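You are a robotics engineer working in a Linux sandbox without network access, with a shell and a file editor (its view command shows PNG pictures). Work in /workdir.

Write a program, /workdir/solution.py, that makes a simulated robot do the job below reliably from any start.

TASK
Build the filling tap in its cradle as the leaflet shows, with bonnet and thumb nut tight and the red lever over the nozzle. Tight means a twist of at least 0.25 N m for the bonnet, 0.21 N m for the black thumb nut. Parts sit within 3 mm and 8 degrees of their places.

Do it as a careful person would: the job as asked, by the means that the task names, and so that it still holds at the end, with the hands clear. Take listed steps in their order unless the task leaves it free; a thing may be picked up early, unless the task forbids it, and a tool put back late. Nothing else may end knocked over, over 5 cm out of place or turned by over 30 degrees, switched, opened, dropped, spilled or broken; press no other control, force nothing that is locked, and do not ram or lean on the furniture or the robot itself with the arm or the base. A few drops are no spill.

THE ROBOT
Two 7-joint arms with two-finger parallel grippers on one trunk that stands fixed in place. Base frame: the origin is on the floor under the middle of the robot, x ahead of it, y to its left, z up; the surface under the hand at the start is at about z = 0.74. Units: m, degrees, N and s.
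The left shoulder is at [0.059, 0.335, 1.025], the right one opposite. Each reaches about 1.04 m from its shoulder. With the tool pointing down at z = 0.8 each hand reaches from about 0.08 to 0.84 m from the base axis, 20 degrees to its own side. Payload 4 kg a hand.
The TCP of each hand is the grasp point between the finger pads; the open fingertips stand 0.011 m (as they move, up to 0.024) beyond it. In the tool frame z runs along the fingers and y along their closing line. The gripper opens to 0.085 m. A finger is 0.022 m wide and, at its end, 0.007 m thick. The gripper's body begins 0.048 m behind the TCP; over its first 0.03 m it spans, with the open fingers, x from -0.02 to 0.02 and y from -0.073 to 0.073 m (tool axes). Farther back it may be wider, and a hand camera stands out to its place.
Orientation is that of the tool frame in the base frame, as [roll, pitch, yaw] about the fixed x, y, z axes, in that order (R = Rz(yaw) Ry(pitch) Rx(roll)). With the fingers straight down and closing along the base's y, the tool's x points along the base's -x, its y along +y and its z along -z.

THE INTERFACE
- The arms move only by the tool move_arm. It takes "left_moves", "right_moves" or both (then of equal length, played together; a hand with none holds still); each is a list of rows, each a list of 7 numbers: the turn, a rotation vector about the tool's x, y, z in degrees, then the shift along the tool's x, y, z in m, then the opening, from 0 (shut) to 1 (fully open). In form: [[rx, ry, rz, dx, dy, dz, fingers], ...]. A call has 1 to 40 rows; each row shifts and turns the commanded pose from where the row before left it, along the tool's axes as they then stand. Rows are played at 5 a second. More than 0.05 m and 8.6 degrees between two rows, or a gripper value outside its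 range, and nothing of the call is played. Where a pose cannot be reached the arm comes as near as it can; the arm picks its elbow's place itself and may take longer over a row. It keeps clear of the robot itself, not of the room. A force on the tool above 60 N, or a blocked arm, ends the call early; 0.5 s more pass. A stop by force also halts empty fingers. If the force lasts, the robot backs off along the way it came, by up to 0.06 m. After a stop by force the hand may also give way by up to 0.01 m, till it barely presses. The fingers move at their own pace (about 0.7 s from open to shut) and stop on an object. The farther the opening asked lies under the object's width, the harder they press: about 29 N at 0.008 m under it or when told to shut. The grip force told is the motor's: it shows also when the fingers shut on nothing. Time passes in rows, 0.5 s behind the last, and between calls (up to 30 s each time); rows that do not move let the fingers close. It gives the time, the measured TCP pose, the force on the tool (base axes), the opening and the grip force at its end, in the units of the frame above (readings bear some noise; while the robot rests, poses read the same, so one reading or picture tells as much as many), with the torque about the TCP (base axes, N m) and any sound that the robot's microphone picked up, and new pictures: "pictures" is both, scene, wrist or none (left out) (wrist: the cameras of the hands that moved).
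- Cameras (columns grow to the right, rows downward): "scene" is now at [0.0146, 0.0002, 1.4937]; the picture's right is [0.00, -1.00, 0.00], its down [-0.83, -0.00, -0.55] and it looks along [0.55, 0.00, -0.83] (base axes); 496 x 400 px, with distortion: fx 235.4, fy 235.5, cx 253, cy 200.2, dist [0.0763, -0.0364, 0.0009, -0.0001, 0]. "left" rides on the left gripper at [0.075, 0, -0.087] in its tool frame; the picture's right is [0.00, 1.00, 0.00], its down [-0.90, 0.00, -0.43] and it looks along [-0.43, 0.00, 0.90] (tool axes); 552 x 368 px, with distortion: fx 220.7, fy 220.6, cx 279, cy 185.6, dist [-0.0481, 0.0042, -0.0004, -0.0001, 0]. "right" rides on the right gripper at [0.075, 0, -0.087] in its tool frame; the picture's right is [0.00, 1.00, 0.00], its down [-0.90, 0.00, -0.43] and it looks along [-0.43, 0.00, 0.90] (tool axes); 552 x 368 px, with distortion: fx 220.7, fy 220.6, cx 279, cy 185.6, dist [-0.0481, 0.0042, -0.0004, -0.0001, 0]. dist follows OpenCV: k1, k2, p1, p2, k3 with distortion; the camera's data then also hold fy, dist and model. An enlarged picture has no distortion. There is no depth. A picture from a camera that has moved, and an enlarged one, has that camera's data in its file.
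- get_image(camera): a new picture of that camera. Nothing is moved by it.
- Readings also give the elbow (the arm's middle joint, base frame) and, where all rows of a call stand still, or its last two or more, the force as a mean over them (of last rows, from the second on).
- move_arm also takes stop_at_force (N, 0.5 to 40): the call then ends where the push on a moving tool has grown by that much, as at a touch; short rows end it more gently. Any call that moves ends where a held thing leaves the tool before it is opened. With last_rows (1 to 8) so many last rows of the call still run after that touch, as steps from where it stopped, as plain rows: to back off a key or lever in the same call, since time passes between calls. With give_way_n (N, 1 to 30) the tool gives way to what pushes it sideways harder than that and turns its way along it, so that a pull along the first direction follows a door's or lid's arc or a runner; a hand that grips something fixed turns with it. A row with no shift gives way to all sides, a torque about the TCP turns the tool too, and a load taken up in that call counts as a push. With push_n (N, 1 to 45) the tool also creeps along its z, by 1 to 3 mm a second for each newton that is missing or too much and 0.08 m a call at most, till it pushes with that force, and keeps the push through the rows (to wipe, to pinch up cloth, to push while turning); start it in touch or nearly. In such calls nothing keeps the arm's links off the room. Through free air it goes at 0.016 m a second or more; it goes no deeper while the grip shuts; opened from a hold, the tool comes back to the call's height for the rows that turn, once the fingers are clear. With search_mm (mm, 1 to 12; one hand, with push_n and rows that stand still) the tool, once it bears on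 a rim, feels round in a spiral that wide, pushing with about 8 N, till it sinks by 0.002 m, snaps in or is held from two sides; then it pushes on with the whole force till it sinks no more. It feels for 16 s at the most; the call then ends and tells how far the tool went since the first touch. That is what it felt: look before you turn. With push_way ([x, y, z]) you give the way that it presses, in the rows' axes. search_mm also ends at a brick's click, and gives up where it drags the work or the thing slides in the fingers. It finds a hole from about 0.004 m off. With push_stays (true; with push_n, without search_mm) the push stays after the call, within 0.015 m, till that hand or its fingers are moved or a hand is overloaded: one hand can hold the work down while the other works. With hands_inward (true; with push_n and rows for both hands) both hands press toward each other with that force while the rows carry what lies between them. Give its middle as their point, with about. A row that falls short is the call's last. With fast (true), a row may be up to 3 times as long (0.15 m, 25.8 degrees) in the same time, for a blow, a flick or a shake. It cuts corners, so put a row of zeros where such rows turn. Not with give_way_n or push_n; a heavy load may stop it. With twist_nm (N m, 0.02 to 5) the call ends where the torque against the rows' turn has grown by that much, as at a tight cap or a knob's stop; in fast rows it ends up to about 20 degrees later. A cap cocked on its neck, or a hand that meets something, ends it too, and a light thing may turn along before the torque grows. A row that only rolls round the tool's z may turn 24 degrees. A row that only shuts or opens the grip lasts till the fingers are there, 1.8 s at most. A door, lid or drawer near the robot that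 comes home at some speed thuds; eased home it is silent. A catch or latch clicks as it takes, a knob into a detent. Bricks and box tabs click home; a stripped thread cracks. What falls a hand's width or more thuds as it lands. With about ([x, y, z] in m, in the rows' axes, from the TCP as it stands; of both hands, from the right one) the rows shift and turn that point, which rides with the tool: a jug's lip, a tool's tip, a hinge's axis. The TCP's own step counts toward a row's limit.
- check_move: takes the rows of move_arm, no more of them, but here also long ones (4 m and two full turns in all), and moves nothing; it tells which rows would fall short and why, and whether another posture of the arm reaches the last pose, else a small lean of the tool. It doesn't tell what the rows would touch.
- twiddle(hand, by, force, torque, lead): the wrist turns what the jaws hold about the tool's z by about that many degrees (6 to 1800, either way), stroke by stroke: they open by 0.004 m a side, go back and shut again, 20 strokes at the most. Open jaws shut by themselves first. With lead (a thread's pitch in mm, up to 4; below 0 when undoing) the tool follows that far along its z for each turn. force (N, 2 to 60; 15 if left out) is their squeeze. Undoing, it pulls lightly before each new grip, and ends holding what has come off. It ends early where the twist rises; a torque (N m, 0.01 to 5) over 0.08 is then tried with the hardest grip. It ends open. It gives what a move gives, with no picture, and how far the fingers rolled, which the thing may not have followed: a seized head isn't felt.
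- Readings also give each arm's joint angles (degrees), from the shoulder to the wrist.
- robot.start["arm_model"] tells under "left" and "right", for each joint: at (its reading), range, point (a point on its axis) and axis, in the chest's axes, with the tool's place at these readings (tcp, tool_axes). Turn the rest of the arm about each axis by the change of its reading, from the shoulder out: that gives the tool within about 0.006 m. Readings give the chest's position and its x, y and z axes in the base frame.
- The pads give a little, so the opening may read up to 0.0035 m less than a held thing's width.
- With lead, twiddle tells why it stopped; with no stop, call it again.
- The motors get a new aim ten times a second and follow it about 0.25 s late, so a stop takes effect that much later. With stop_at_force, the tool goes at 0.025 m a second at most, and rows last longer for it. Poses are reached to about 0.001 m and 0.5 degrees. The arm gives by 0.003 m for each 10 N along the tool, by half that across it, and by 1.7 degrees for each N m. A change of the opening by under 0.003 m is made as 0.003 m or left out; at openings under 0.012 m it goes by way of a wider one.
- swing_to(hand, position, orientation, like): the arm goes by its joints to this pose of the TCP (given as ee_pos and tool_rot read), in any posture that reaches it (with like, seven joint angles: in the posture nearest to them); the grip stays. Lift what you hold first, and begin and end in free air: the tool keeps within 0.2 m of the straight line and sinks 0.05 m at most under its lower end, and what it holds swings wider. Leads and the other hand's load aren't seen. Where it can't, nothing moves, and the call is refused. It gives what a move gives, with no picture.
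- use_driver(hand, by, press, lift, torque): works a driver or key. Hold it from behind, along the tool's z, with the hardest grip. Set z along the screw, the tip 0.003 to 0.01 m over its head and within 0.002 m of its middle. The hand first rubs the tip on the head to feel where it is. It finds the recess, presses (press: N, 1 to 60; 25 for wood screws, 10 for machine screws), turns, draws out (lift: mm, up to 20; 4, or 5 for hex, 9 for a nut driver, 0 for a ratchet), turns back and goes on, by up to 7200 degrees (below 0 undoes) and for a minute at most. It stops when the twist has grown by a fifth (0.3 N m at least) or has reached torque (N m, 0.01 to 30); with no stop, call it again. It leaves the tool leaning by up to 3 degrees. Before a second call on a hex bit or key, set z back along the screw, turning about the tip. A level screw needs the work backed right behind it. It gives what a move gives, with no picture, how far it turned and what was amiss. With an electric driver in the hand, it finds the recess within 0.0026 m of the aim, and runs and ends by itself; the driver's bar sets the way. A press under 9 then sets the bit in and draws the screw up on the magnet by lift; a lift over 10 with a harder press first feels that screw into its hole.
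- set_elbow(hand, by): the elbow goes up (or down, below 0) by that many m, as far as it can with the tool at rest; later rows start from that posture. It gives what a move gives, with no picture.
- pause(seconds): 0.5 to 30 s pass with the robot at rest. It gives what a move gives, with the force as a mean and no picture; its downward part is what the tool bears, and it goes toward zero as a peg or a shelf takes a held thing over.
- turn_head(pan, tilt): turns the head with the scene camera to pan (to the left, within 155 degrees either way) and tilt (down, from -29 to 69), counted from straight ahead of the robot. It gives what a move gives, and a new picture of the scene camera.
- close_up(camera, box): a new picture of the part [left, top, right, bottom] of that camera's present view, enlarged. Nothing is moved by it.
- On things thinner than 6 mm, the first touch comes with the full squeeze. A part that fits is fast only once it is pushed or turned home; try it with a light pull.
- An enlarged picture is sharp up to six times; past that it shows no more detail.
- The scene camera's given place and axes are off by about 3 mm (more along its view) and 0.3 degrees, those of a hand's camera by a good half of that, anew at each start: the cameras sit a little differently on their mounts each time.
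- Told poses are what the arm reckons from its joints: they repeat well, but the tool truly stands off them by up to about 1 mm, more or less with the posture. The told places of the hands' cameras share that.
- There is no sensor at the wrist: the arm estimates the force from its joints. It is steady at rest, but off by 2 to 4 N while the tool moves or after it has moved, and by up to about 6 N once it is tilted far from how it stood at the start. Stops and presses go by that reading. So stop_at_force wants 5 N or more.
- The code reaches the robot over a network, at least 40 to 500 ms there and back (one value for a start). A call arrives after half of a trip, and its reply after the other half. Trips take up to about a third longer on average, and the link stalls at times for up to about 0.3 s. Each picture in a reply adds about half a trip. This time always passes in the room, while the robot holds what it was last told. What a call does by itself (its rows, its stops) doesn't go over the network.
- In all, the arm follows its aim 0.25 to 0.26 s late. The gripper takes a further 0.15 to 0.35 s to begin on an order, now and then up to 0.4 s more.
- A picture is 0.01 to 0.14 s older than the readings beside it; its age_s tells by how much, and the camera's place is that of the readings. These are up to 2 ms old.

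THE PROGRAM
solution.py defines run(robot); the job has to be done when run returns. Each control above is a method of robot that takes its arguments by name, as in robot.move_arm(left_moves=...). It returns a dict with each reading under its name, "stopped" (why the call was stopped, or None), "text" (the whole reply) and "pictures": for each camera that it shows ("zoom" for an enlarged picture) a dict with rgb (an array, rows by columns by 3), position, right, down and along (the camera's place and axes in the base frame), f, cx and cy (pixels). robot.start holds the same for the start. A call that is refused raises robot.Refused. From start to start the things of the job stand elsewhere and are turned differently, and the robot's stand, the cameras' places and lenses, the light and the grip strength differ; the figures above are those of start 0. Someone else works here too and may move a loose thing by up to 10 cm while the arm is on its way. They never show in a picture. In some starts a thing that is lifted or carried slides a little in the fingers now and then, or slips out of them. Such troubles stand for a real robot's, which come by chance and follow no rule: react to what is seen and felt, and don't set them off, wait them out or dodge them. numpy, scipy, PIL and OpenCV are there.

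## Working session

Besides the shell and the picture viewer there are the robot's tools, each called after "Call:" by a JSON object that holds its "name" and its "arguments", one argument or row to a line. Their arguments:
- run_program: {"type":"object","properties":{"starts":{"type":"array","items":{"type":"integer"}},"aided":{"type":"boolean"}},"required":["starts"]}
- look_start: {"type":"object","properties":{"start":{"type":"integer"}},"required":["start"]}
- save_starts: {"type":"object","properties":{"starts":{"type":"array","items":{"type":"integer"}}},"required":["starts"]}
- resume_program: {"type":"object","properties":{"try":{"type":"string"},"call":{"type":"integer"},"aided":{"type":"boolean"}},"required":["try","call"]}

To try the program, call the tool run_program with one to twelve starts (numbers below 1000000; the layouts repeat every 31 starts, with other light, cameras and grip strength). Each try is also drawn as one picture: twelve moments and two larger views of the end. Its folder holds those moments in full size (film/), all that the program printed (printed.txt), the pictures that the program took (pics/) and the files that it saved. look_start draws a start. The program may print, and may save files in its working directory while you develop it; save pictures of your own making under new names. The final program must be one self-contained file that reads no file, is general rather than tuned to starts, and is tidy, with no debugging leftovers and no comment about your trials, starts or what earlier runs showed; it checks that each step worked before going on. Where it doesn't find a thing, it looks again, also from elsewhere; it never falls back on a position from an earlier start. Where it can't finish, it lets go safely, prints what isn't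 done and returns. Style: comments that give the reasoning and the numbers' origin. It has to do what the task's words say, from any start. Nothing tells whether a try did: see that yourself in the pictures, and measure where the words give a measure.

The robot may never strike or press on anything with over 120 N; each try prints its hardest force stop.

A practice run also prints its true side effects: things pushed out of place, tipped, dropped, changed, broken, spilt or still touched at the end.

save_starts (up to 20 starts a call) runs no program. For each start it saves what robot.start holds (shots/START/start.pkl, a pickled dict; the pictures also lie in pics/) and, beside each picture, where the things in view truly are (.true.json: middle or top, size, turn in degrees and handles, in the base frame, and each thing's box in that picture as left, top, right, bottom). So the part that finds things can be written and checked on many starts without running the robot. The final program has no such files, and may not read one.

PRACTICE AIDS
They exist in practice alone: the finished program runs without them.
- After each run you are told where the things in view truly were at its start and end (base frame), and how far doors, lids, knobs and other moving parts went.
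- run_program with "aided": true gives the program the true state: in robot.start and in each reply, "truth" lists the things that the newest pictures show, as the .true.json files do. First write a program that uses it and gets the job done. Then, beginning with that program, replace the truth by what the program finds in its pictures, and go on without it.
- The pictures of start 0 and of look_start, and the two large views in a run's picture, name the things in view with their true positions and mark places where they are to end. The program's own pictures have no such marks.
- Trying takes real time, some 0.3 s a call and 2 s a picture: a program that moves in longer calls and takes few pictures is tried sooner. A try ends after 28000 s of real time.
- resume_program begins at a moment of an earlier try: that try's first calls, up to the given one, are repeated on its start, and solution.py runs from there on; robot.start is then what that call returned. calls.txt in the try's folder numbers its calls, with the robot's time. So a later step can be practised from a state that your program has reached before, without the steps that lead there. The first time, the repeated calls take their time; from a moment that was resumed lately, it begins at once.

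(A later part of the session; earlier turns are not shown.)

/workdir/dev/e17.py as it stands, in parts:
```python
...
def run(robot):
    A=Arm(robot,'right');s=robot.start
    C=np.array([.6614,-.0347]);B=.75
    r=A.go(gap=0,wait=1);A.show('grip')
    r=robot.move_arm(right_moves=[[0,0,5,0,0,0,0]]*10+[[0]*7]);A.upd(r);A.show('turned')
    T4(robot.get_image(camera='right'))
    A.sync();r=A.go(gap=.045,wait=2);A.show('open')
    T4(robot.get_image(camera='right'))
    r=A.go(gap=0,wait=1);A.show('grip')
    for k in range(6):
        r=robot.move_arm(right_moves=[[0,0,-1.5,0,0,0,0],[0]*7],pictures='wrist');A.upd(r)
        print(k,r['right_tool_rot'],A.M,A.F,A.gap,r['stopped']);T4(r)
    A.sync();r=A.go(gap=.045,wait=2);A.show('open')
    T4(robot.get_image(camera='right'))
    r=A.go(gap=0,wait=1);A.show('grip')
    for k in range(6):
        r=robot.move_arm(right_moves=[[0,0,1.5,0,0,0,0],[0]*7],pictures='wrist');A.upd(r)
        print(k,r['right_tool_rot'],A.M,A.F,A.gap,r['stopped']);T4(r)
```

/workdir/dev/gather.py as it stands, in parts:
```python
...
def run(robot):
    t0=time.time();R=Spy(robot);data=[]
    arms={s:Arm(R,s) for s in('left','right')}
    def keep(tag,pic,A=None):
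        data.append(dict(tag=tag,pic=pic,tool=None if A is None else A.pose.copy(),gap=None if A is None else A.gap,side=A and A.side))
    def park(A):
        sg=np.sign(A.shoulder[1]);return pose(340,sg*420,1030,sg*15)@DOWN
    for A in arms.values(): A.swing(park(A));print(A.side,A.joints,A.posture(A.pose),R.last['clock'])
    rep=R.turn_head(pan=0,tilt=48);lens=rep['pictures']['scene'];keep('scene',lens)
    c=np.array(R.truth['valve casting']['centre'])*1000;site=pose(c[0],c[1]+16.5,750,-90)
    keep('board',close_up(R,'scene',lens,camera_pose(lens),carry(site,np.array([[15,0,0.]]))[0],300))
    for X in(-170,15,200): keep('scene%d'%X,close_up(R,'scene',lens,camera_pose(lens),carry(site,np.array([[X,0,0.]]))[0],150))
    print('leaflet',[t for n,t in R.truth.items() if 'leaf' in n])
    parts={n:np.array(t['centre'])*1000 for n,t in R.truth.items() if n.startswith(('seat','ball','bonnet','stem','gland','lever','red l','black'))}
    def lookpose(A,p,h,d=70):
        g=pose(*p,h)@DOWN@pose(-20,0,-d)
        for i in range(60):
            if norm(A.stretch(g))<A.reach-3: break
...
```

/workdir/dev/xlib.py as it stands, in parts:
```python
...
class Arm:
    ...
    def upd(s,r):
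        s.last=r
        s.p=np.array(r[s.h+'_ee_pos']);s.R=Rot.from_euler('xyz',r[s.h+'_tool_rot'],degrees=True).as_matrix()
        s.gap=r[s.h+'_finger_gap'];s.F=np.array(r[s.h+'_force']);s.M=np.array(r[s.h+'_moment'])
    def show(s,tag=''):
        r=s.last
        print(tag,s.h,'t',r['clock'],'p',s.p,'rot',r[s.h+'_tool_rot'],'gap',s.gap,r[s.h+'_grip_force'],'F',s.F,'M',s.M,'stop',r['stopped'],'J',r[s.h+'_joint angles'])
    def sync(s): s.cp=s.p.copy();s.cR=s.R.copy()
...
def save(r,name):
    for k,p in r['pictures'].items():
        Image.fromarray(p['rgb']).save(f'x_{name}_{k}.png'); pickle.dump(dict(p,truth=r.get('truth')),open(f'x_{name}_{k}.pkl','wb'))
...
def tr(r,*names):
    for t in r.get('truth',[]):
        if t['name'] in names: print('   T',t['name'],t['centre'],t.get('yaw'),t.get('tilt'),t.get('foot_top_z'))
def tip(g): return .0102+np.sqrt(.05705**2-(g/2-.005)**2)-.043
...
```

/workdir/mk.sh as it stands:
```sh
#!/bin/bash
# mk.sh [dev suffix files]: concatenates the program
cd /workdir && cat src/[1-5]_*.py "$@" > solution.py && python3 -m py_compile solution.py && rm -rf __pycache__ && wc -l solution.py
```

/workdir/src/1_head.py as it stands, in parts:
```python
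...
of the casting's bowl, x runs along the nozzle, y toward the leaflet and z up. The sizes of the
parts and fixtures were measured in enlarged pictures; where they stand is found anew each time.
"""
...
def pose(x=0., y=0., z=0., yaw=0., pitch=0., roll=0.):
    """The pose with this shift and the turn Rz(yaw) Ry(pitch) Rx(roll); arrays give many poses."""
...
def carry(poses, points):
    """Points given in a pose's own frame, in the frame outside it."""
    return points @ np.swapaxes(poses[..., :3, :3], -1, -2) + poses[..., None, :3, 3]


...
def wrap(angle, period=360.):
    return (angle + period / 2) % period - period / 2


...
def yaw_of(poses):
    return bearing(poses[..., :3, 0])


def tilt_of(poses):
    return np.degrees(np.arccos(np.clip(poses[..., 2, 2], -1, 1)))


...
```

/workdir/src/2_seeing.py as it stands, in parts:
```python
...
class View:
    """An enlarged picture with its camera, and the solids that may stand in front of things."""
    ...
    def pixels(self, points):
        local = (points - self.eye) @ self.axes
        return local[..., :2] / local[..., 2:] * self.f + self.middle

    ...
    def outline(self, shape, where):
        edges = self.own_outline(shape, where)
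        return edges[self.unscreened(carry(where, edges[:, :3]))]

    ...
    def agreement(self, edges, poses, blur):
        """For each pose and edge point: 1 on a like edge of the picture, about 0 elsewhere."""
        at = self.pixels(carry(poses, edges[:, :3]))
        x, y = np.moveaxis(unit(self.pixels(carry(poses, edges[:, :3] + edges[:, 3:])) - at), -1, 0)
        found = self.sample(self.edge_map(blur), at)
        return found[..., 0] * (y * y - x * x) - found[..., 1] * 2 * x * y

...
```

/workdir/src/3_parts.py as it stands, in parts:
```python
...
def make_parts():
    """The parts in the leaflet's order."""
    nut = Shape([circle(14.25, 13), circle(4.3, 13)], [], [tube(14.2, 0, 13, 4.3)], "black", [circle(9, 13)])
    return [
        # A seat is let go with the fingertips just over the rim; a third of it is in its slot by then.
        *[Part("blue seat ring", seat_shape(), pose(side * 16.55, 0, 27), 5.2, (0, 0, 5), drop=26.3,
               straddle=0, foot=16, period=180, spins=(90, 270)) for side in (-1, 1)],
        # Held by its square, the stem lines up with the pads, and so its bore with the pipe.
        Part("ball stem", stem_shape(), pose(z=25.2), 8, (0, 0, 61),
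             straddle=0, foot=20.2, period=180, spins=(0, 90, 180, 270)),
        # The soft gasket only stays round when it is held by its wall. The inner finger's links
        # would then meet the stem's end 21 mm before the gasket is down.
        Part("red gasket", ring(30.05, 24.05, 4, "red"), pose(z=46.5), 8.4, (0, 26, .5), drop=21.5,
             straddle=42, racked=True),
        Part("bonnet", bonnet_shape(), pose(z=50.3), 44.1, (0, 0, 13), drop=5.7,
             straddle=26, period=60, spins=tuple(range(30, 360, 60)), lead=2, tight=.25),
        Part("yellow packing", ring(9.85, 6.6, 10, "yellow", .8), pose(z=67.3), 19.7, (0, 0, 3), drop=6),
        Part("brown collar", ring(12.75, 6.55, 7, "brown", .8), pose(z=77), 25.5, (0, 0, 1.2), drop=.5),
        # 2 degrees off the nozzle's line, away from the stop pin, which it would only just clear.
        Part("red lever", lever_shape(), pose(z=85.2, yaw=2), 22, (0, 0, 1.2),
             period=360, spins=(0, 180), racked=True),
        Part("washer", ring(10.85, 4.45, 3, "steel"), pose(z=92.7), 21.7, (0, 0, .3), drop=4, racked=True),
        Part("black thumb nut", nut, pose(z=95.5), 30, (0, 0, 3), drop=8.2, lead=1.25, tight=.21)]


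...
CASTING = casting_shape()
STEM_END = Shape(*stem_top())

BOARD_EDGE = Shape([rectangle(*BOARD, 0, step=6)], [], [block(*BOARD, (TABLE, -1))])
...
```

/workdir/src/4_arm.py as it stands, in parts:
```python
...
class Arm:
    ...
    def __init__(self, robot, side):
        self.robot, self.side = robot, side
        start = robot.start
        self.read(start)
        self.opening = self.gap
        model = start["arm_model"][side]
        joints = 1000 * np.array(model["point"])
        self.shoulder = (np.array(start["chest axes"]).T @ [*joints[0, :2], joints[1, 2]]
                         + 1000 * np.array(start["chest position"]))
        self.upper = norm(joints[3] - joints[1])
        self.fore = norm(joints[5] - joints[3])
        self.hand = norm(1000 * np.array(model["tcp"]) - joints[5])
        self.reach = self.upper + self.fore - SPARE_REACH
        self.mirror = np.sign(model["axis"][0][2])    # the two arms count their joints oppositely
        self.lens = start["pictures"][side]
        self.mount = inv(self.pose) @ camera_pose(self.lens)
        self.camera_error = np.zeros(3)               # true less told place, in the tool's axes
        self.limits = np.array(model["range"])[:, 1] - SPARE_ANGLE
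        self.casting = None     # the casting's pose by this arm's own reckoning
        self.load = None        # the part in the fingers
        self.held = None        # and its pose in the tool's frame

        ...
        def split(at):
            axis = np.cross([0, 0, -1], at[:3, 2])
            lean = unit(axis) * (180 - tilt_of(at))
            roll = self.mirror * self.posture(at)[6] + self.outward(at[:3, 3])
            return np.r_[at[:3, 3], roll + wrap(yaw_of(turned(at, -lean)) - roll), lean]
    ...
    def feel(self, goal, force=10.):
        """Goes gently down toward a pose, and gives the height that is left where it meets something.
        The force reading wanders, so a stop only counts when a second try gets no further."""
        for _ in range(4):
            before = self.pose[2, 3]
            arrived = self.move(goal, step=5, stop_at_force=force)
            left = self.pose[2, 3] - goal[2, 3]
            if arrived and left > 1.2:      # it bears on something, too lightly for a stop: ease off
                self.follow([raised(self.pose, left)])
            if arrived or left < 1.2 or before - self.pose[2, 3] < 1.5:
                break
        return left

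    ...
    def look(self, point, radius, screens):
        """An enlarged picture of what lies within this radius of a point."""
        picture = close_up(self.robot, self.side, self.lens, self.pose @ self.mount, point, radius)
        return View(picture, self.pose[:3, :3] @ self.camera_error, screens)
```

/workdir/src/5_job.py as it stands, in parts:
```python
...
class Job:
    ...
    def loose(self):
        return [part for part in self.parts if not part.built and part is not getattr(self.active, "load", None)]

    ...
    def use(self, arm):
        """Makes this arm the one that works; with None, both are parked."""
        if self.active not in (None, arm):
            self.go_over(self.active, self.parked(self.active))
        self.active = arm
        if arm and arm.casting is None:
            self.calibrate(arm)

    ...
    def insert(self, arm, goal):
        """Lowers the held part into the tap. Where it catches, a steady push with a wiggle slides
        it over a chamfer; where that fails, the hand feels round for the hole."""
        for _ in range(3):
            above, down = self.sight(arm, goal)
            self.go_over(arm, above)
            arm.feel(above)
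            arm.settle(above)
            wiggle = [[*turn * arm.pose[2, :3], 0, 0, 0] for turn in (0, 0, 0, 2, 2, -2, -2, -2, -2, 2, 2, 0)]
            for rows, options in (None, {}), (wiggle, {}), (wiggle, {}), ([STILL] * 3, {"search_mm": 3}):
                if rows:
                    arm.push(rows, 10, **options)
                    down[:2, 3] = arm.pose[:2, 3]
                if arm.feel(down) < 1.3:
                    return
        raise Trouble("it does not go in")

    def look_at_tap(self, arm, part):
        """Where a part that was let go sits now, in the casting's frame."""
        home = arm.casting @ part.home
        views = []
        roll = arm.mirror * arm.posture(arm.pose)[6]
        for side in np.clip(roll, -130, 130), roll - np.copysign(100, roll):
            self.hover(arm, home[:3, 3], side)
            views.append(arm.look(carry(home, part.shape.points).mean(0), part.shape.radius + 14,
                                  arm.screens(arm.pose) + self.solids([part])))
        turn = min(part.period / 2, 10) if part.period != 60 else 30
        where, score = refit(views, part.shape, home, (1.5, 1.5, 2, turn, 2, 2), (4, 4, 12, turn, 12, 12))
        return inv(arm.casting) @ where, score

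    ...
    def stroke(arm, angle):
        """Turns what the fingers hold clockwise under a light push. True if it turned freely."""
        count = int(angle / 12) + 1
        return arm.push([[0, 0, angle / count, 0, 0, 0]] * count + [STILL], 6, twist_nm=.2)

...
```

```bash
cd /workdir && df -h . | tail -1 && cat > dev/spy.py <<'E'


import pickle, time, traceback, os
from PIL import Image, ImageDraw
np.set_printoptions(precision=2,suppress=True,linewidth=220)
class D: pass
D.f=None;D.truth={};D.calls=0;D.clock=0;D.job=None;D.depth=0;D.looks=[];D.n=0;D.t0=time.time();D.last=None;D.states={};D.tag=''
STATE=None;STOP=None;ENTRY=None
def log(*a):
    if D.f is None: D.f=open('dev_log.txt','w')
    print('%4d %6.1f %5.0f'%(D.calls,D.clock,time.time()-D.t0),' '*D.depth,*a,file=D.f,flush=True)
def six(w):
    if w is None: return None
    e=Rotation.from_matrix(w[:3,:3]).as_euler('ZYX',degrees=True);return np.r_[w[:3,3],e]
def rel(w): return None if w is None else six(w if D.job.site is None else inv(D.job.site)@w)
class Spy:
    def __init__(s,r): s.r=r;s.note(r.start)
    def note(s,rep):
        D.clock=rep.get('clock',D.clock);k=0;D.last=rep
        for t in rep.get('truth',[]) or []:
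            n=t['name']
            if n=='seat ring': n+=str(k);k+=1
            D.truth[n]=dict(t,at=D.calls)
    def __getattr__(s,n):
        a=getattr(s.r,n)
        if not callable(a) or n=='Refused': return a
        def f(**k):
            rep=a(**k);D.calls+=1;s.note(rep)
            t=rep['text'];extra=t.split('clock')[0].strip()[:260].replace('\n',' ')
            snd=[l for l in t.split('\n') if 'sound' in l.lower() or 'heard' in l.lower()]
            if n!='close_up':
                side=k.get('hand') or ('left' if 'left_moves' in k else 'right');A=[x for x in D.job.arms if x.side==side][0]
                ro,pi,ya=rep[side+'_tool_rot'];P=pose(*1000*np.array(rep[side+'_ee_pos']),ya,pi,ro)
                if A.casting is not None: P=inv(A.casting)@P
                log('.',n,side[0],len(k.get(side+'_moves',[])),{x:k[x] for x in k if x in('stop_at_force','push_n','twist_nm','search_mm','by','torque')},
                    'tcp',P[:3,3],'h %.1f lean %.1f'%(yaw_of(P),180-tilt_of(P)),'gap %.1f'%(1000*rep[side+'_finger_gap']),'F',np.array(rep[side+'_force']),'Mz %.2f'%rep[side+'_moment'][2],
                    'J',np.array(rep[side+'_joint angles']).round().astype(int),'STOP '+str(rep['stopped']) if rep['stopped'] else '',extra,*snd)
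            return rep
        return f
def truths(*names):
    c=D.truth.get('valve casting')
    if not c: return
    C=pose(*1000*np.array(c['centre'][:2]),750,c['yaw'])@pose(x=-16.5)
    for n,t in D.truth.items():
        if 'yaw' in t and t['at']>=D.calls-3 and any(x in n for x in names):
            log('  TRUE',n,(inv(C)@[*1000*np.array(t['centre']),1])[:3],'yaw',wrap(t['yaw']-c['yaw']),'tilt',t['tilt'],'z',1000*np.array(t['foot_top_z'])-750,'cast',c['yaw'])
def snapshot(j):
    return dict(site=j.site,err=j.scene_error,active=j.active and j.active.side,parts=[(p.where,p.built) for p in j.parts],
        arms=[dict(casting=a.casting,camera_error=a.camera_error,held=a.held,opening=a.opening,load=a.load and j.parts.index(a.load),pose=a.pose,gap=a.gap) for a in j.arms],
        lens=j.lens and {k:v for k,v in j.lens.items() if k!='rgb'})
def restore(j,s):
    j.site=s['site'];j.scene_error=s['err'];j.lens=dict(s['lens'],rgb=np.zeros((400,496,3)))
    j.active={a.side:a for a in j.arms}.get(s['active'])
    for p,(w,b) in zip(j.parts,s['parts']): p.where,p.built=w,b
    for a,d in zip(j.arms,s['arms']):
        a.casting,a.camera_error,a.held,a.opening=d['casting'],d['camera_error'],d['held'],d['opening'];a.load=None if d['load'] is None else j.parts[d['load']]
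def shape_name(sh):
    for p in D.job.parts:
        if p.shape is sh: return p.name
    return {id(CASTING):'CASTING',id(STEM_END):'STEM_END',id(BOARD_EDGE):'BOARD'}.get(id(sh),'other')
def overlay(v,sh,w,txt):
    im=Image.fromarray(v.rgb.astype(np.uint8));d=ImageDraw.Draw(im);e=v.outline(sh,w)
    if len(e):
        for p,s in zip(v.pixels(carry(w,e[:,:3])),v.agreement(e,w[None],1.5)[0]): d.ellipse([p[0]-.7,p[1]-.7,p[0]+.7,p[1]+.7],fill=(0,255,255) if s>.3 else (255,0,255))
    d.text((3,15),txt,fill=(255,255,0));return im
_fit=fit
def fit(views,shape,guess,spread,frame=None):
    w,s=_fit(views,shape,guess,spread,frame)
    if D.tag!='search':
        D.n+=1;n=shape_name(shape);log('fit#%d'%D.n,n,'%.2f'%s,rel(w),'spread',spread,'pics',[v.index for v in views])
        for k,v in enumerate(views): overlay(v,shape,w,'%s %s %.2f'%(D.tag,n,s)).save('f%03d_%d_%s.jpg'%(D.n,k,D.tag),quality=80)
    return w,s
_init=View.__init__
def init(self,picture,*a,**k):
    _init(self,picture,*a,**k);self.index=len(D.looks)
    D.looks.append(dict(pic=dict(picture,rgb=cv2.imencode('.png',picture['rgb'])[1]),state=snapshot(D.job),tag=D.tag,call=D.calls,truth=D.last.get('truth')))
View.__init__=init
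def trace(cls,name):
    fn=cls.__dict__.get(name)
    if fn is None: return
    static=isinstance(fn,staticmethod);fn=fn.__func__ if static else fn
    def show(x):
        if isinstance(x,Part): return x.name
        if isinstance(x,Arm): return x.side
        if isinstance(x,np.ndarray): return str(rel(x)) if x.shape==(4,4) else '%s'%(x if x.size<7 else x.shape,)
        if isinstance(x,(list,tuple)): return '['+', '.join(show(y) for y in x[:5])+']'
        return '%.2f'%x if isinstance(x,float) else str(x)[:30]
    def g(*a,**k):
        args=a if static else a[1:]
        if name in('build','screw','insert','finish'):
            D.states[D.calls]=(name,show(args),snapshot(D.job));pickle.dump(D.states,open('states.pkl','wb'))
            if STOP and name=='build' and D.job.parts.index(args[0])>=STOP: raise SystemExit
        log('>',name,show(args) if name!='plan' else '');D.depth+=1;old,D.tag=D.tag,name
        try: r=fn(*a,**k)
        except Trouble as e: D.depth-=1;D.tag=old;log('TROUBLE',name,e);raise
        D.depth-=1;D.tag=old
        if r is not None: log('<',name,(six(r[0]),r[1]) if name=='look_at_tap' else show(r))
        if name=='search': log('  where',*['\n      %s %s'%(p.name,rel(p.where)) for p in D.job.loose()])
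        if name=='calibrate': log('  casting',six(args[0].casting),'camera',args[0].camera_error,'scene',D.job.scene_error)
        if name=='sight': log('  held',six(args[0].held))
        if name in('look_at_tap','inspect','sight'):
            p=args[0].load if name=='sight' else args[1];truths(p.name.split()[-1] if 'seat' not in p.name else 'seat',*(['ball'] if name!='inspect' else []),*(['red lever'] if p.lead else []))
        return r
    setattr(cls,name,staticmethod(g) if static else g)
for n in 'find_board calibrate search survey inspect fetch sight insert look_at_tap put_in screw line_up build plan reach_down finish press set_down stand_up tighten'.split(): trace(Job,n)
_jinit=Job.__init__
def jinit(self,robot):
    D.job=self;_jinit(self,robot)
Job.__init__=jinit
_run=run
def run(robot):
    R=Spy(robot)
    try:
        if STATE is None: _run(R)
        else:
            import base64
            st,mounts,call=pickle.loads(base64.b64decode(STATE));D.calls=call
            rep=robot.start
            if 'arm_model' not in rep: rep['arm_model']=mounts['model']
            rep.setdefault('pictures',{})
            for s in('left','right'): rep['pictures'][s]=dict(mounts[s]['lens'],rgb=np.zeros((368,552,3)))
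            j=Job(R)
            for a in j.arms: a.mount=mounts[a.side]['mount']
            restore(j,st);ENTRY(j)
    except SystemExit: pass
    except Exception:
        log(traceback.format_exc());print(traceback.format_exc()[-500:])
    j=D.job
    mounts={a.side:dict(mount=a.mount,lens={k:v for k,v in a.lens.items() if k!='rgb'}) for a in j.arms};mounts['model']=robot.start.get('arm_model')
    D.states[D.calls]=('end','',snapshot(j));D.states['mounts']=mounts;pickle.dump(D.states,open('states.pkl','wb'))
    pickle.dump(D.looks,open('looks.pkl','wb'));log('END');print('calls',D.calls,'sim',D.clock,'real %.0f'%(time.time()-D.t0),'built',sum(p.built for p in j.parts))
E
echo "STOP=3" > /tmp/x.py; ./mk.sh dev/spy.py /tmp/x.py
```

```text
/dev/vda        252G  2.0G   80G   3% /
1343 solution.py
```

Call:
{"name": "run_program", "arguments": {
  "starts": [31,34,38],
  "aided": true
}}

```text
start 31: the program ran to its end; ended at 79 s after 30 calls; force stops 0; side effects: none; picture: runs/024_start31/film.png
truly, at the start (base frame, m): seat ring middle [0.567, 0.175, 0.766], turned -90.0 degrees; seat ring middle [0.567, 0.12, 0.766], turned -90.0 degrees; ball stem middle [0.524, -0.024, 0.8], turned -154.0 degrees; bonnet gasket middle [0.736, 0.155, 0.76], turned -90.0 degrees; stem packing middle [0.513, 0.053, 0.755], turned 12.0 degrees; gland collar middle [0.623, 0.099, 0.753], turned -84.0 degrees; lever washer middle [0.561, -0.075, 0.759], turned -90.0 degrees; red lever middle [0.561, -0.193, 0.762], turned -90.0 degrees; bonnet middle [0.679, -0.244, 0.762], turned -115.0 degrees; black thumb nut middle [0.736, -0.079, 0.756], turned 124.0 degrees; valve casting middle [0.661, -0.051, 0.796], turned -90.0 degrees; green work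 board middle [0.651, -0.05, 0.761], turned -90.0 degrees
truly, at the end (base frame, m): seat ring middle [0.567, 0.175, 0.766], turned -90.0 degrees; seat ring middle [0.565, 0.12, 0.766], turned -90.0 degrees; ball stem middle [0.524, -0.024, 0.8], turned -154.0 degrees; bonnet gasket middle [0.736, 0.155, 0.76], turned -90.0 degrees; stem packing middle [0.513, 0.053, 0.755], turned 12.0 degrees; gland collar middle [0.623, 0.099, 0.753], turned -84.0 degrees; lever washer middle [0.561, -0.075, 0.759], turned -90.0 degrees; red lever middle [0.561, -0.193, 0.762], turned -90.0 degrees; bonnet middle [0.679, -0.244, 0.762], turned -115.0 degrees; black thumb nut middle [0.736, -0.079, 0.756], turned 124.0 degrees; valve casting middle [0.661, -0.051, 0.796], turned -90.0 degrees; green work board middle [0.651, -0.05, 0.761], turned -90.0 degrees; tap leaflet middle [0.922, -0.078, 0.873], turned -93.0 degrees
              ~~~~~~~~~~^^^^^^^^^^^
  File "solution.py", line 1305, in g
    try: r=fn(*a,**k)
           ~~^^^^^^^^
  File "solution.py", line 1071, in sight
    self.go_over(arm, hand)
    ~~~~~~~~~~~~^^^^^^^^^^^
  File "solution.py", line 834, in go_over
    raise Trouble(f"the {arm.side} arm was stopped on its way: {arm.stopped}")
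<run_path>.Trouble: the right arm was stopped on its way: stopped in row 4 (right hand): the held thing left the tool; the commanded pose is now the measured one

calls 30 sim 78.8 real 91 built 0

start 34: the program ran to its end; ended at 178 s after 88 calls; force stops 0; side effects: tap ball is still touched; picture: runs/024_start34/film.png
truly, at the start (base frame, m): seat ring middle [0.567, 0.275, 0.766], turned -90.0 degrees; seat ring middle [0.567, 0.22, 0.766], turned -90.0 degrees; ball stem middle [0.595, 0.318, 0.8], turned -112.0 degrees; bonnet gasket middle [0.736, 0.255, 0.76], turned -90.0 degrees; stem packing middle [0.558, 0.178, 0.755], turned 41.0 degrees; gland collar middle [0.519, 0.103, 0.753], turned -89.0 degrees; lever washer middle [0.561, 0.025, 0.759], turned -90.0 degrees; red lever middle [0.561, -0.093, 0.762], turned -90.0 degrees; bonnet middle [0.763, -0.028, 0.762], turned -23.0 degrees; valve casting middle [0.661, 0.049, 0.796], turned -90.0 degrees; green work board middle [0.651, 0.05, 0.761], turned -90.0 degrees
truly, at the end (base frame, m): seat ring middle [0.661, 0.048, 0.777], turned -89.0 degrees; seat ring middle [0.662, 0.082, 0.777], turned -91.0 degrees; ball stem middle [0.636, 0.065, 0.919], turned -90.0 degrees; bonnet gasket middle [0.736, 0.255, 0.76], turned -90.0 degrees; stem packing middle [0.558, 0.178, 0.755], turned 41.0 degrees; gland collar middle [0.519, 0.103, 0.753], turned -89.0 degrees; lever washer middle [0.561, 0.025, 0.759], turned -90.0 degrees; red lever middle [0.561, -0.093, 0.762], turned -90.0 degrees; bonnet middle [0.763, -0.028, 0.762], turned -23.0 degrees; valve casting middle [0.661, 0.049, 0.796], turned -90.0 degrees; green work board middle [0.651, 0.05,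 0.761], turned -90.0 degrees; tap leaflet middle [0.926, 0.028, 0.873], turned -89.0 degrees; blue water sample middle [0.447, -0.695, 0.754], turned -178.0 degrees
    _assert_stacked_square(a)
    ~~~~~~~~~~~~~~~~~~~~~~^^^
    raise LinAlgError('%d-dimensional array given. Array must be '
            'at least two-dimensional' % a.ndim)
numpy.linalg.LinAlgError: 0-dimensional array given. Array must be at least two-dimensional

calls 88 sim 177.1 real 241 built 2

start 38: the program ran to its end; ended at 202 s after 94 calls; force stops 0; side effects: tap ball is still touched; picture: runs/024_start38/film.png
truly, at the start (base frame, m): seat ring middle [0.617, 0.175, 0.766], turned -90.0 degrees; seat ring middle [0.617, 0.12, 0.766], turned -90.0 degrees; ball stem middle [0.616, -0.003, 0.8], turned -21.0 degrees; bonnet gasket middle [0.786, 0.155, 0.76], turned -90.0 degrees; stem packing middle [0.77, 0.211, 0.755], turned -25.0 degrees; gland collar middle [0.563, -0.028, 0.753], turned 132.0 degrees; lever washer middle [0.611, -0.075, 0.759], turned -90.0 degrees; red lever middle [0.611, -0.193, 0.762], turned -90.0 degrees; bonnet middle [0.733, -0.211, 0.762], turned 15.0 degrees; black thumb nut middle [0.821, -0.137, 0.756], turned -118.0 degrees; valve casting middle [0.711, -0.051, 0.796], turned -90.0 degrees; green work board middle [0.701, -0.05, 0.761], turned -90.0 degrees
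truly, at the end (base frame, m): seat ring middle [0.711, -0.019, 0.777], turned -90.0 degrees; seat ring middle [0.711, -0.052, 0.777], turned -91.0 degrees; ball stem middle [0.686, -0.035, 0.921], turned -90.0 degrees; bonnet gasket middle [0.786, 0.155, 0.76], turned -90.0 degrees; stem packing middle [0.77, 0.211, 0.755], turned -25.0 degrees; gland collar middle [0.563, -0.028, 0.753], turned 132.0 degrees; lever washer middle [0.611, -0.075, 0.759], turned -90.0 degrees; red lever middle [0.611, -0.193, 0.762], turned -90.0 degrees; bonnet middle [0.733, -0.211, 0.762], turned 16.0 degrees; black thumb nut middle [0.821, -0.137, 0.756], turned -117.0 degrees; valve casting middle [0.711, -0.051, 0.796], turned -90.0 degrees; green work board middle [0.701, -0.05, 0.761], turned -90.0 degrees; tap leaflet middle [0.972, -0.065, 0.873], turned -88.0 degrees
    _assert_stacked_square(a)
    ~~~~~~~~~~~~~~~~~~~~~~^^^
    raise LinAlgError('%d-dimensional array given. Array must be '
            'at least two-dimensional' % a.ndim)
numpy.linalg.LinAlgError: 0-dimensional array given. Array must be at least two-dimensional

calls 94 sim 200.8 real 260 built 2
```

```bash
cd /workdir; cut -c1-230 runs/024_start31/dev_log.txt | head -120
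```

```text
   1    8.3     5  . swing_to l 0 {} tcp [ 340.3  420.  1030.3] h 14.9 lean 0.1 gap 85.2 F [0.5 1.4 0. ] Mz 0.10 J [-15   0   3 110   0  70   3]  
   2   15.9    10  . swing_to r 0 {} tcp [ 339.6 -420.3 1029.6] h -14.9 lean 0.1 gap 85.2 F [-0.5  0.3  0.1] Mz 0.07 J [-29   0 -10 110   0  70   3]  
   2   15.9    10  > find_board []
   3   17.0    12   . turn_head r 0 {} tcp [ 339.6 -420.2 1029.6] h -14.8 lean 0.1 gap 85.2 F [-0.5  0.5  0.1] Mz 0.07 J [-29   0 -11 110   0  70   3]  
   5   17.0    13   fit#1 BOARD 0.68 [647.49 -64.86 750.    90.19   0.     0.  ] spread (20, 20, 0, 4, 0, 0) pics [1]
   5   17.0    13   fit#2 CASTING 0.06 [653.49 -59.95 750.    90.19   0.     0.  ] spread (6, 6, 0, 0, 0, 0) pics [2]
   5   17.0    13   fit#3 CASTING 0.59 [666.67 -35.54 750.   -89.81   0.     0.  ] spread (6, 6, 0, 0, 0, 0) pics [2]
   5   17.0    13  > survey [[blue seat ring, blue seat ring, ball stem, red gasket, bonnet]]
   8   17.0    15   > search [[<<run_path>.View object at 0x7, <<run_path>.View object at 0x7, <<run_path>.View object at 0x7]]
   8   17.0    40     where 
      blue seat ring [-154.17  -93.6    16.      0.37    0.      0.  ] 
      blue seat ring [-204.62  -94.17   16.     15.47    0.      0.  ] 
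      ball stem [ -11.27 -136.16   20.2    46.48    0.      0.  ] 
      red gasket [-190.26   82.97    0.     -0.      0.      0.  ] 
      bonnet [208.36  18.66   0.    34.34   0.     0.  ] 
      yellow packing [ -87.68 -146.8     0.     -0.      0.      0.  ] 
      brown collar [-133.17  -37.36    0.     -0.      0.      0.  ] 
      red lever [102.23 -99.41   8.    -0.36   0.     0.  ] 
      washer [ 40.5  -92.88   0.    -0.     0.     0.  ] 
      black thumb nut [44.25 75.23 -0.   -0.    0.    0.  ]
   8   17.0    40  > build [blue seat ring]
   8   17.0    40   > survey [[blue seat ring]]
   8   17.0    40   > put_in [blue seat ring]
   8   17.0    40    > fetch [blue seat ring, (2, 4, 4)]
   8   17.0    40     > plan 
   8   17.0    40     < plan [right, [[-154.17  -93.6    45.2    90.37    0.   -180.  ], [-16.55   0.    82.5   90.     0.   180.  ], [-154.17  -93.6    70.2    90.37    0.   -180.  ], [-16.55   0.   105.6   90.     0.   180.  ]]]
   8   17.0    40     > calibrate [right]
   9   42.1    54      . move_arm r 19 {} tcp [677.1 -48.2 895.4] h 125.8 lean 0.1 gap 60.4 F [-0.1  0.4  0.9] Mz -0.03 J [ 16  64 -36  34  32  88  91]  
  10   42.1    55      fit#4 CASTING 0.63 [-0.21 -7.8  -0.31 -0.28  0.    0.  ] spread (11, 11, 10, 2.5, 0, 0) pics [6]
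  11   46.0    57      . move_arm r 14 {} tcp [652.1 -42.  893.4] h 25.7 lean 0.1 gap 60.0 F [-1.8  0.5 -0.9] Mz 0.01 J [ 19  58 -21  44  18  81  -8]  
  12   46.0    58      fit#5 CASTING 0.68 [-2.73 -6.1  -0.38 -0.25  0.    0.  ] spread (11, 11, 10, 2.5, 0, 0) pics [7]
  13   50.0    61      . move_arm r 14 {} tcp [663.1 -20.9 894.7] h -74.0 lean 0.2 gap 60.4 F [-2.2 -0.3  0. ] Mz 0.10 J [  27   60   -2   36    2   84 -102]  
  14   50.0    62      fit#6 CASTING 0.56 [-0.95 -4.2  -0.22 -0.3   0.    0.  ] spread (11, 11, 10, 2.5, 0, 0) pics [8]
  14   50.0    62      > plan 
  14   50.0    62      < plan [right, [[ -0.9   -5.98  75.88 119.72   0.   180.  ]]]
  15   54.0    64      . move_arm r 15 {} tcp [661.  -35.1 894.2] h 29.7 lean 0.2 gap 60.0 F [ 1.   2.2 -0.5] Mz 0.02 J [ 20  60 -20  39  18  83  -3]  
  16   57.9    68      . move_arm r 19 {'stop_at_force': 10.0} tcp [661.1 -34.4 825.4] h 29.9 lean 0.0 gap 60.4 F [-0.7  0.5  2.4] Mz 0.03 J [ 20  63 -19  45  18  74  -4] STOP stopped in row 17 (right hand): the force on the tool 
  17   59.0    71      . move_arm r 5 {'stop_at_force': 10.0} tcp [661.  -34.4 825.5] h 29.9 lean 0.2 gap 60.4 F [0.3 0.7 3. ] Mz -0.02 J [ 20  63 -19  45  18  74  -4] STOP stopped in row 3 (right hand): the force on the tool chan
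  17   59.0    71       casting [660.69 -34.66 749.62 -90.08   0.     0.  ] camera [-0.53  1.77  0.07] scene [-5.98  0.88 -0.38]
  17   59.0    71     > inspect [right, blue seat ring, [-153.28  -87.62   45.58   90.37    0.   -180.  ]]
  18   62.2    74      . move_arm r 13 {} tcp [-138.72  -98.19  144.08] h 166.2 lean 0.1 gap 12.8 F [ 0.5 -0.2 -0.7] Mz 0.02 J [ 33  60 -26  41  22  83  26]  
  20   65.0    76      . move_arm r 11 {} tcp [-153.2  -109.12  144.58] h 91.0 lean 0.4 gap 12.8 F [-1.2  0.8 -0.4] Mz -0.01 J [ 38  58 -14  42  12  81 -46]  
  21   65.0    77      fit#7 blue seat ring 0.62 [-155.23  -93.66   16.     -0.26    0.      0.  ] spread (8, 8, 0, 12, 0, 0) pics [9, 10]
  21   65.0    77      fit#8 blue seat ring 0.62 [-155.23  -93.65   16.     -0.26    0.      0.  ] spread (1, 1, 0, 4.0, 0, 0) pics [9, 10]
  21   65.0    77      fit#9 blue seat ring 0.69 [-155.29  -93.55   16.79   -0.21    0.04   -1.67] spread (3, 3, 10, 4.0, 12, 12) pics [9, 10]
  22   65.0    78      fit#10 blue seat ring 0.48 [-210.53  -93.64   16.      3.47    0.      0.  ] spread (8, 8, 0, 12, 0, 0) pics [11]
  22   65.0    78      fit#11 ball stem 0.41 [ -11.24 -137.26   20.2    49.38    0.      0.  ] spread (8, 8, 0, 12, 0, 0) pics [11]
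  22   65.0    79      fit#12 yellow packing 0.55 [ -88.84 -147.67    0.     -0.      0.      0.  ] spread (8, 8, 0, 0, 0, 0) pics [11]
  22   65.0    79      fit#13 brown collar 0.77 [-134.31  -37.35    0.     -0.      0.      0.  ] spread (8, 8, 0, 0, 0, 0) pics [11]
  22   65.0    79      fit#14 washer 0.29 [ 34.49 -94.6    0.    -0.     0.     0.  ] spread (8, 8, 0, 0, 0, 0) pics [11]
  22   65.0    79      > search [[<<run_path>.View object at 0x7], [<function placed.<locals>.<lam]]
  22   65.0    79        where 
      blue seat ring [-155.29  -93.55   16.79   -0.21    0.04   -1.67] 
      blue seat ring [-210.53  -93.64   16.      3.47    0.      0.  ] 
      ball stem [ -11.24 -137.26   20.2    49.38    0.      0.  ] 
      red gasket [-190.26   82.97    0.     -0.      0.      0.  ] 
      bonnet [208.36  18.66   0.    34.34   0.     0.  ] 
      yellow packing [ -88.84 -147.67    0.     -0.      0.      0.  ] 
      brown collar [-134.31  -37.35    0.     -0.      0.      0.  ] 
      red lever [102.23 -99.41   8.    -0.36   0.     0.  ] 
      washer [ 34.49 -94.6    0.    -0.     0.     0.  ] 
      black thumb nut [44.25 75.23 -0.   -0.    0.    0.  ]
  22   65.0    79       TRUE seat ring0 [-209.5  -94.    16. ] yaw 0.0 tilt 3 z [-1. 33.] cast -90.0
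  22   65.0    79       TRUE seat ring1 [-154.5  -94.    16. ] yaw 0.0 tilt 3 z [-1. 33.] cast -90.0
  22   65.0    79     > plan 
  22   65.0    79     < plan [right, [[-155.26  -92.7    45.98   89.8     1.67 -179.96], [-15.65   5.97  82.88  90.     0.   180.  ], [-155.26  -92.7    70.98   89.8     1.67 -179.96], [-15.65   5.97 105.6   90.     0.   180.  ]]]
  22   65.0    79     > reach_down [right, [-155.26  -92.7    45.98   89.8     1.67 -179.96], 13.20]
  23   67.5    80      . move_arm r 2 {} tcp [-154.72  -93.82  143.68] h 90.1 lean 1.5 gap 12.8 F [-0.9  1.6  1.2] Mz 0.08 J [ 38  62 -14  32  11  88 -45]  
  24   71.5    82      . move_arm r 17 {'stop_at_force': 10.0} tcp [-154.63  -92.62   64.88] h 90.1 lean 1.5 gap 12.8 F [-1.2  0.   0.6] Mz 0.02 J [ 37  66 -13  39  11  77 -46]  
  25   72.4    83      . move_arm r 2 {} tcp [-154.62  -93.72   66.68] h 90.1 lean 2.0 gap 12.8 F [-0.6  0.6  0.3] Mz 0.07 J [ 37  66 -13  39  11  78 -45]  
  26   73.4    84      . move_arm r 2 {} tcp [-154.72  -93.02   65.88] h 90.1 lean 1.4 gap 12.8 F [-0.8  0.8  0.4] Mz 0.06 J [ 37  66 -13  39  11  77 -46]  
  27   74.3    84      . move_arm r 2 {} tcp [-155.22  -93.22   65.68] h 90.2 lean 1.8 gap 12.8 F [-1.1  2.1 -0.8] Mz 0.04 J [ 37  66 -13  39  11  77 -45]  
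  28   76.0    86      . move_arm r 5 {'stop_at_force': 10.0} tcp [-154.52  -93.82   46.58] h 90.1 lean 1.8 gap 12.8 F [ 0.   1.  -0.6] Mz -0.03 J [ 37  67 -13  41  11  75 -45]  
  29   77.5    89     . move_arm r 2 {} tcp [-154.72  -93.42   46.38] h 90.1 lean 1.8 gap 4.8 F [-0.4 -0.3  0.2] Mz -0.04 J [ 37  67 -13  40  11  75 -46]  
  29   77.5    89    < fetch [right, [-15.65   5.97  53.68  -0.     0.     0.  ]]
  29   77.5    89    > insert [right, [ -42.94 -676.2  -695.94   89.81    0.      0.  ]]
  29   77.5    89     > sight [right, [ -42.94 -676.2  -695.94   89.81    0.      0.  ]]
  30   78.8    91      . move_arm r 14 {} tcp [-154.72  -94.02  104.38] h 90.1 lean 1.7 gap 0.0 F [-0.4  2.3 -0.7] Mz -0.17 J [ 38  64 -13  36  10  82 -45] STOP stopped in row 4 (right hand): the held thing left the tool; the comm
  30   78.8    91     TROUBLE sight the right arm was stopped on its way: stopped in row 4 (right hand): the held thing left the tool; the commanded pose is now the measured one
  30   78.8    91    TROUBLE insert the right arm was stopped on its way: stopped in row 4 (right hand): the held thing left the tool; the commanded pose is now the measured one
  30   78.8    91   TROUBLE put_in the right arm was stopped on its way: stopped in row 4 (right hand): the held thing left the tool; the commanded pose is now the measured one
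  30   78.8    91  TROUBLE build the right arm was stopped on its way: stopped in row 4 (right hand): the held thing left the tool; the commanded pose is now the measured one
  30   78.8    91  Traceback (most recent call last):
  File "solution.py", line 1325, in run
    if STATE is None: _run(R)
                      ~~~~^^^
  File "solution.py", line 1211, in run
    Job(robot).work()
    ~~~~~~~~~~~~~~~^^
  File "solution.py", line 1204, in work
    self.build(part)
    ~~~~~~~~~~^^^^^^
  File "solution.py", line 1305, in g
    try: r=fn(*a,**k)
           ~~^^^^^^^^
  File "solution.py", line 1194, in build
    self.put_in(part)
    ~~~~~~~~~~~^^^^^^
  File "solution.py", line 1305, in g
    try: r=fn(*a,**k)
           ~~^^^^^^^^
  File "solution.py", line 1132, in put_in
    self.insert(arm, inv(self.site) @ goal)
    ~~~~~~~~~~~^^^^^^^^^^^^^^^^^^^^^^^^^^^^
  File "solution.py", line 1305, in g
    try: r=fn(*a,**k)
           ~~^^^^^^^^
  File "solution.py", line 1103, in insert
    above, down = self.sight(arm, goal)
                  ~~~~~~~~~~^^^^^^^^^^^
  File "solution.py", line 1305, in g
    try: r=fn(*a,**k)
           ~~^^^^^^^^
  File "solution.py", line 1071, in sight
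    self.go_over(arm, hand)
    ~~~~~~~~~~~~^^^^^^^^^^^
  File "solution.py", line 834, in go_over
    raise Trouble(f"the {arm.side} arm was stopped on its way: {arm.stopped}")
<run_path>.Trouble: the right arm was stopped on its way: stopped in row 4 (right hand): the held thing left the tool; the commanded pose is now the measured one
```

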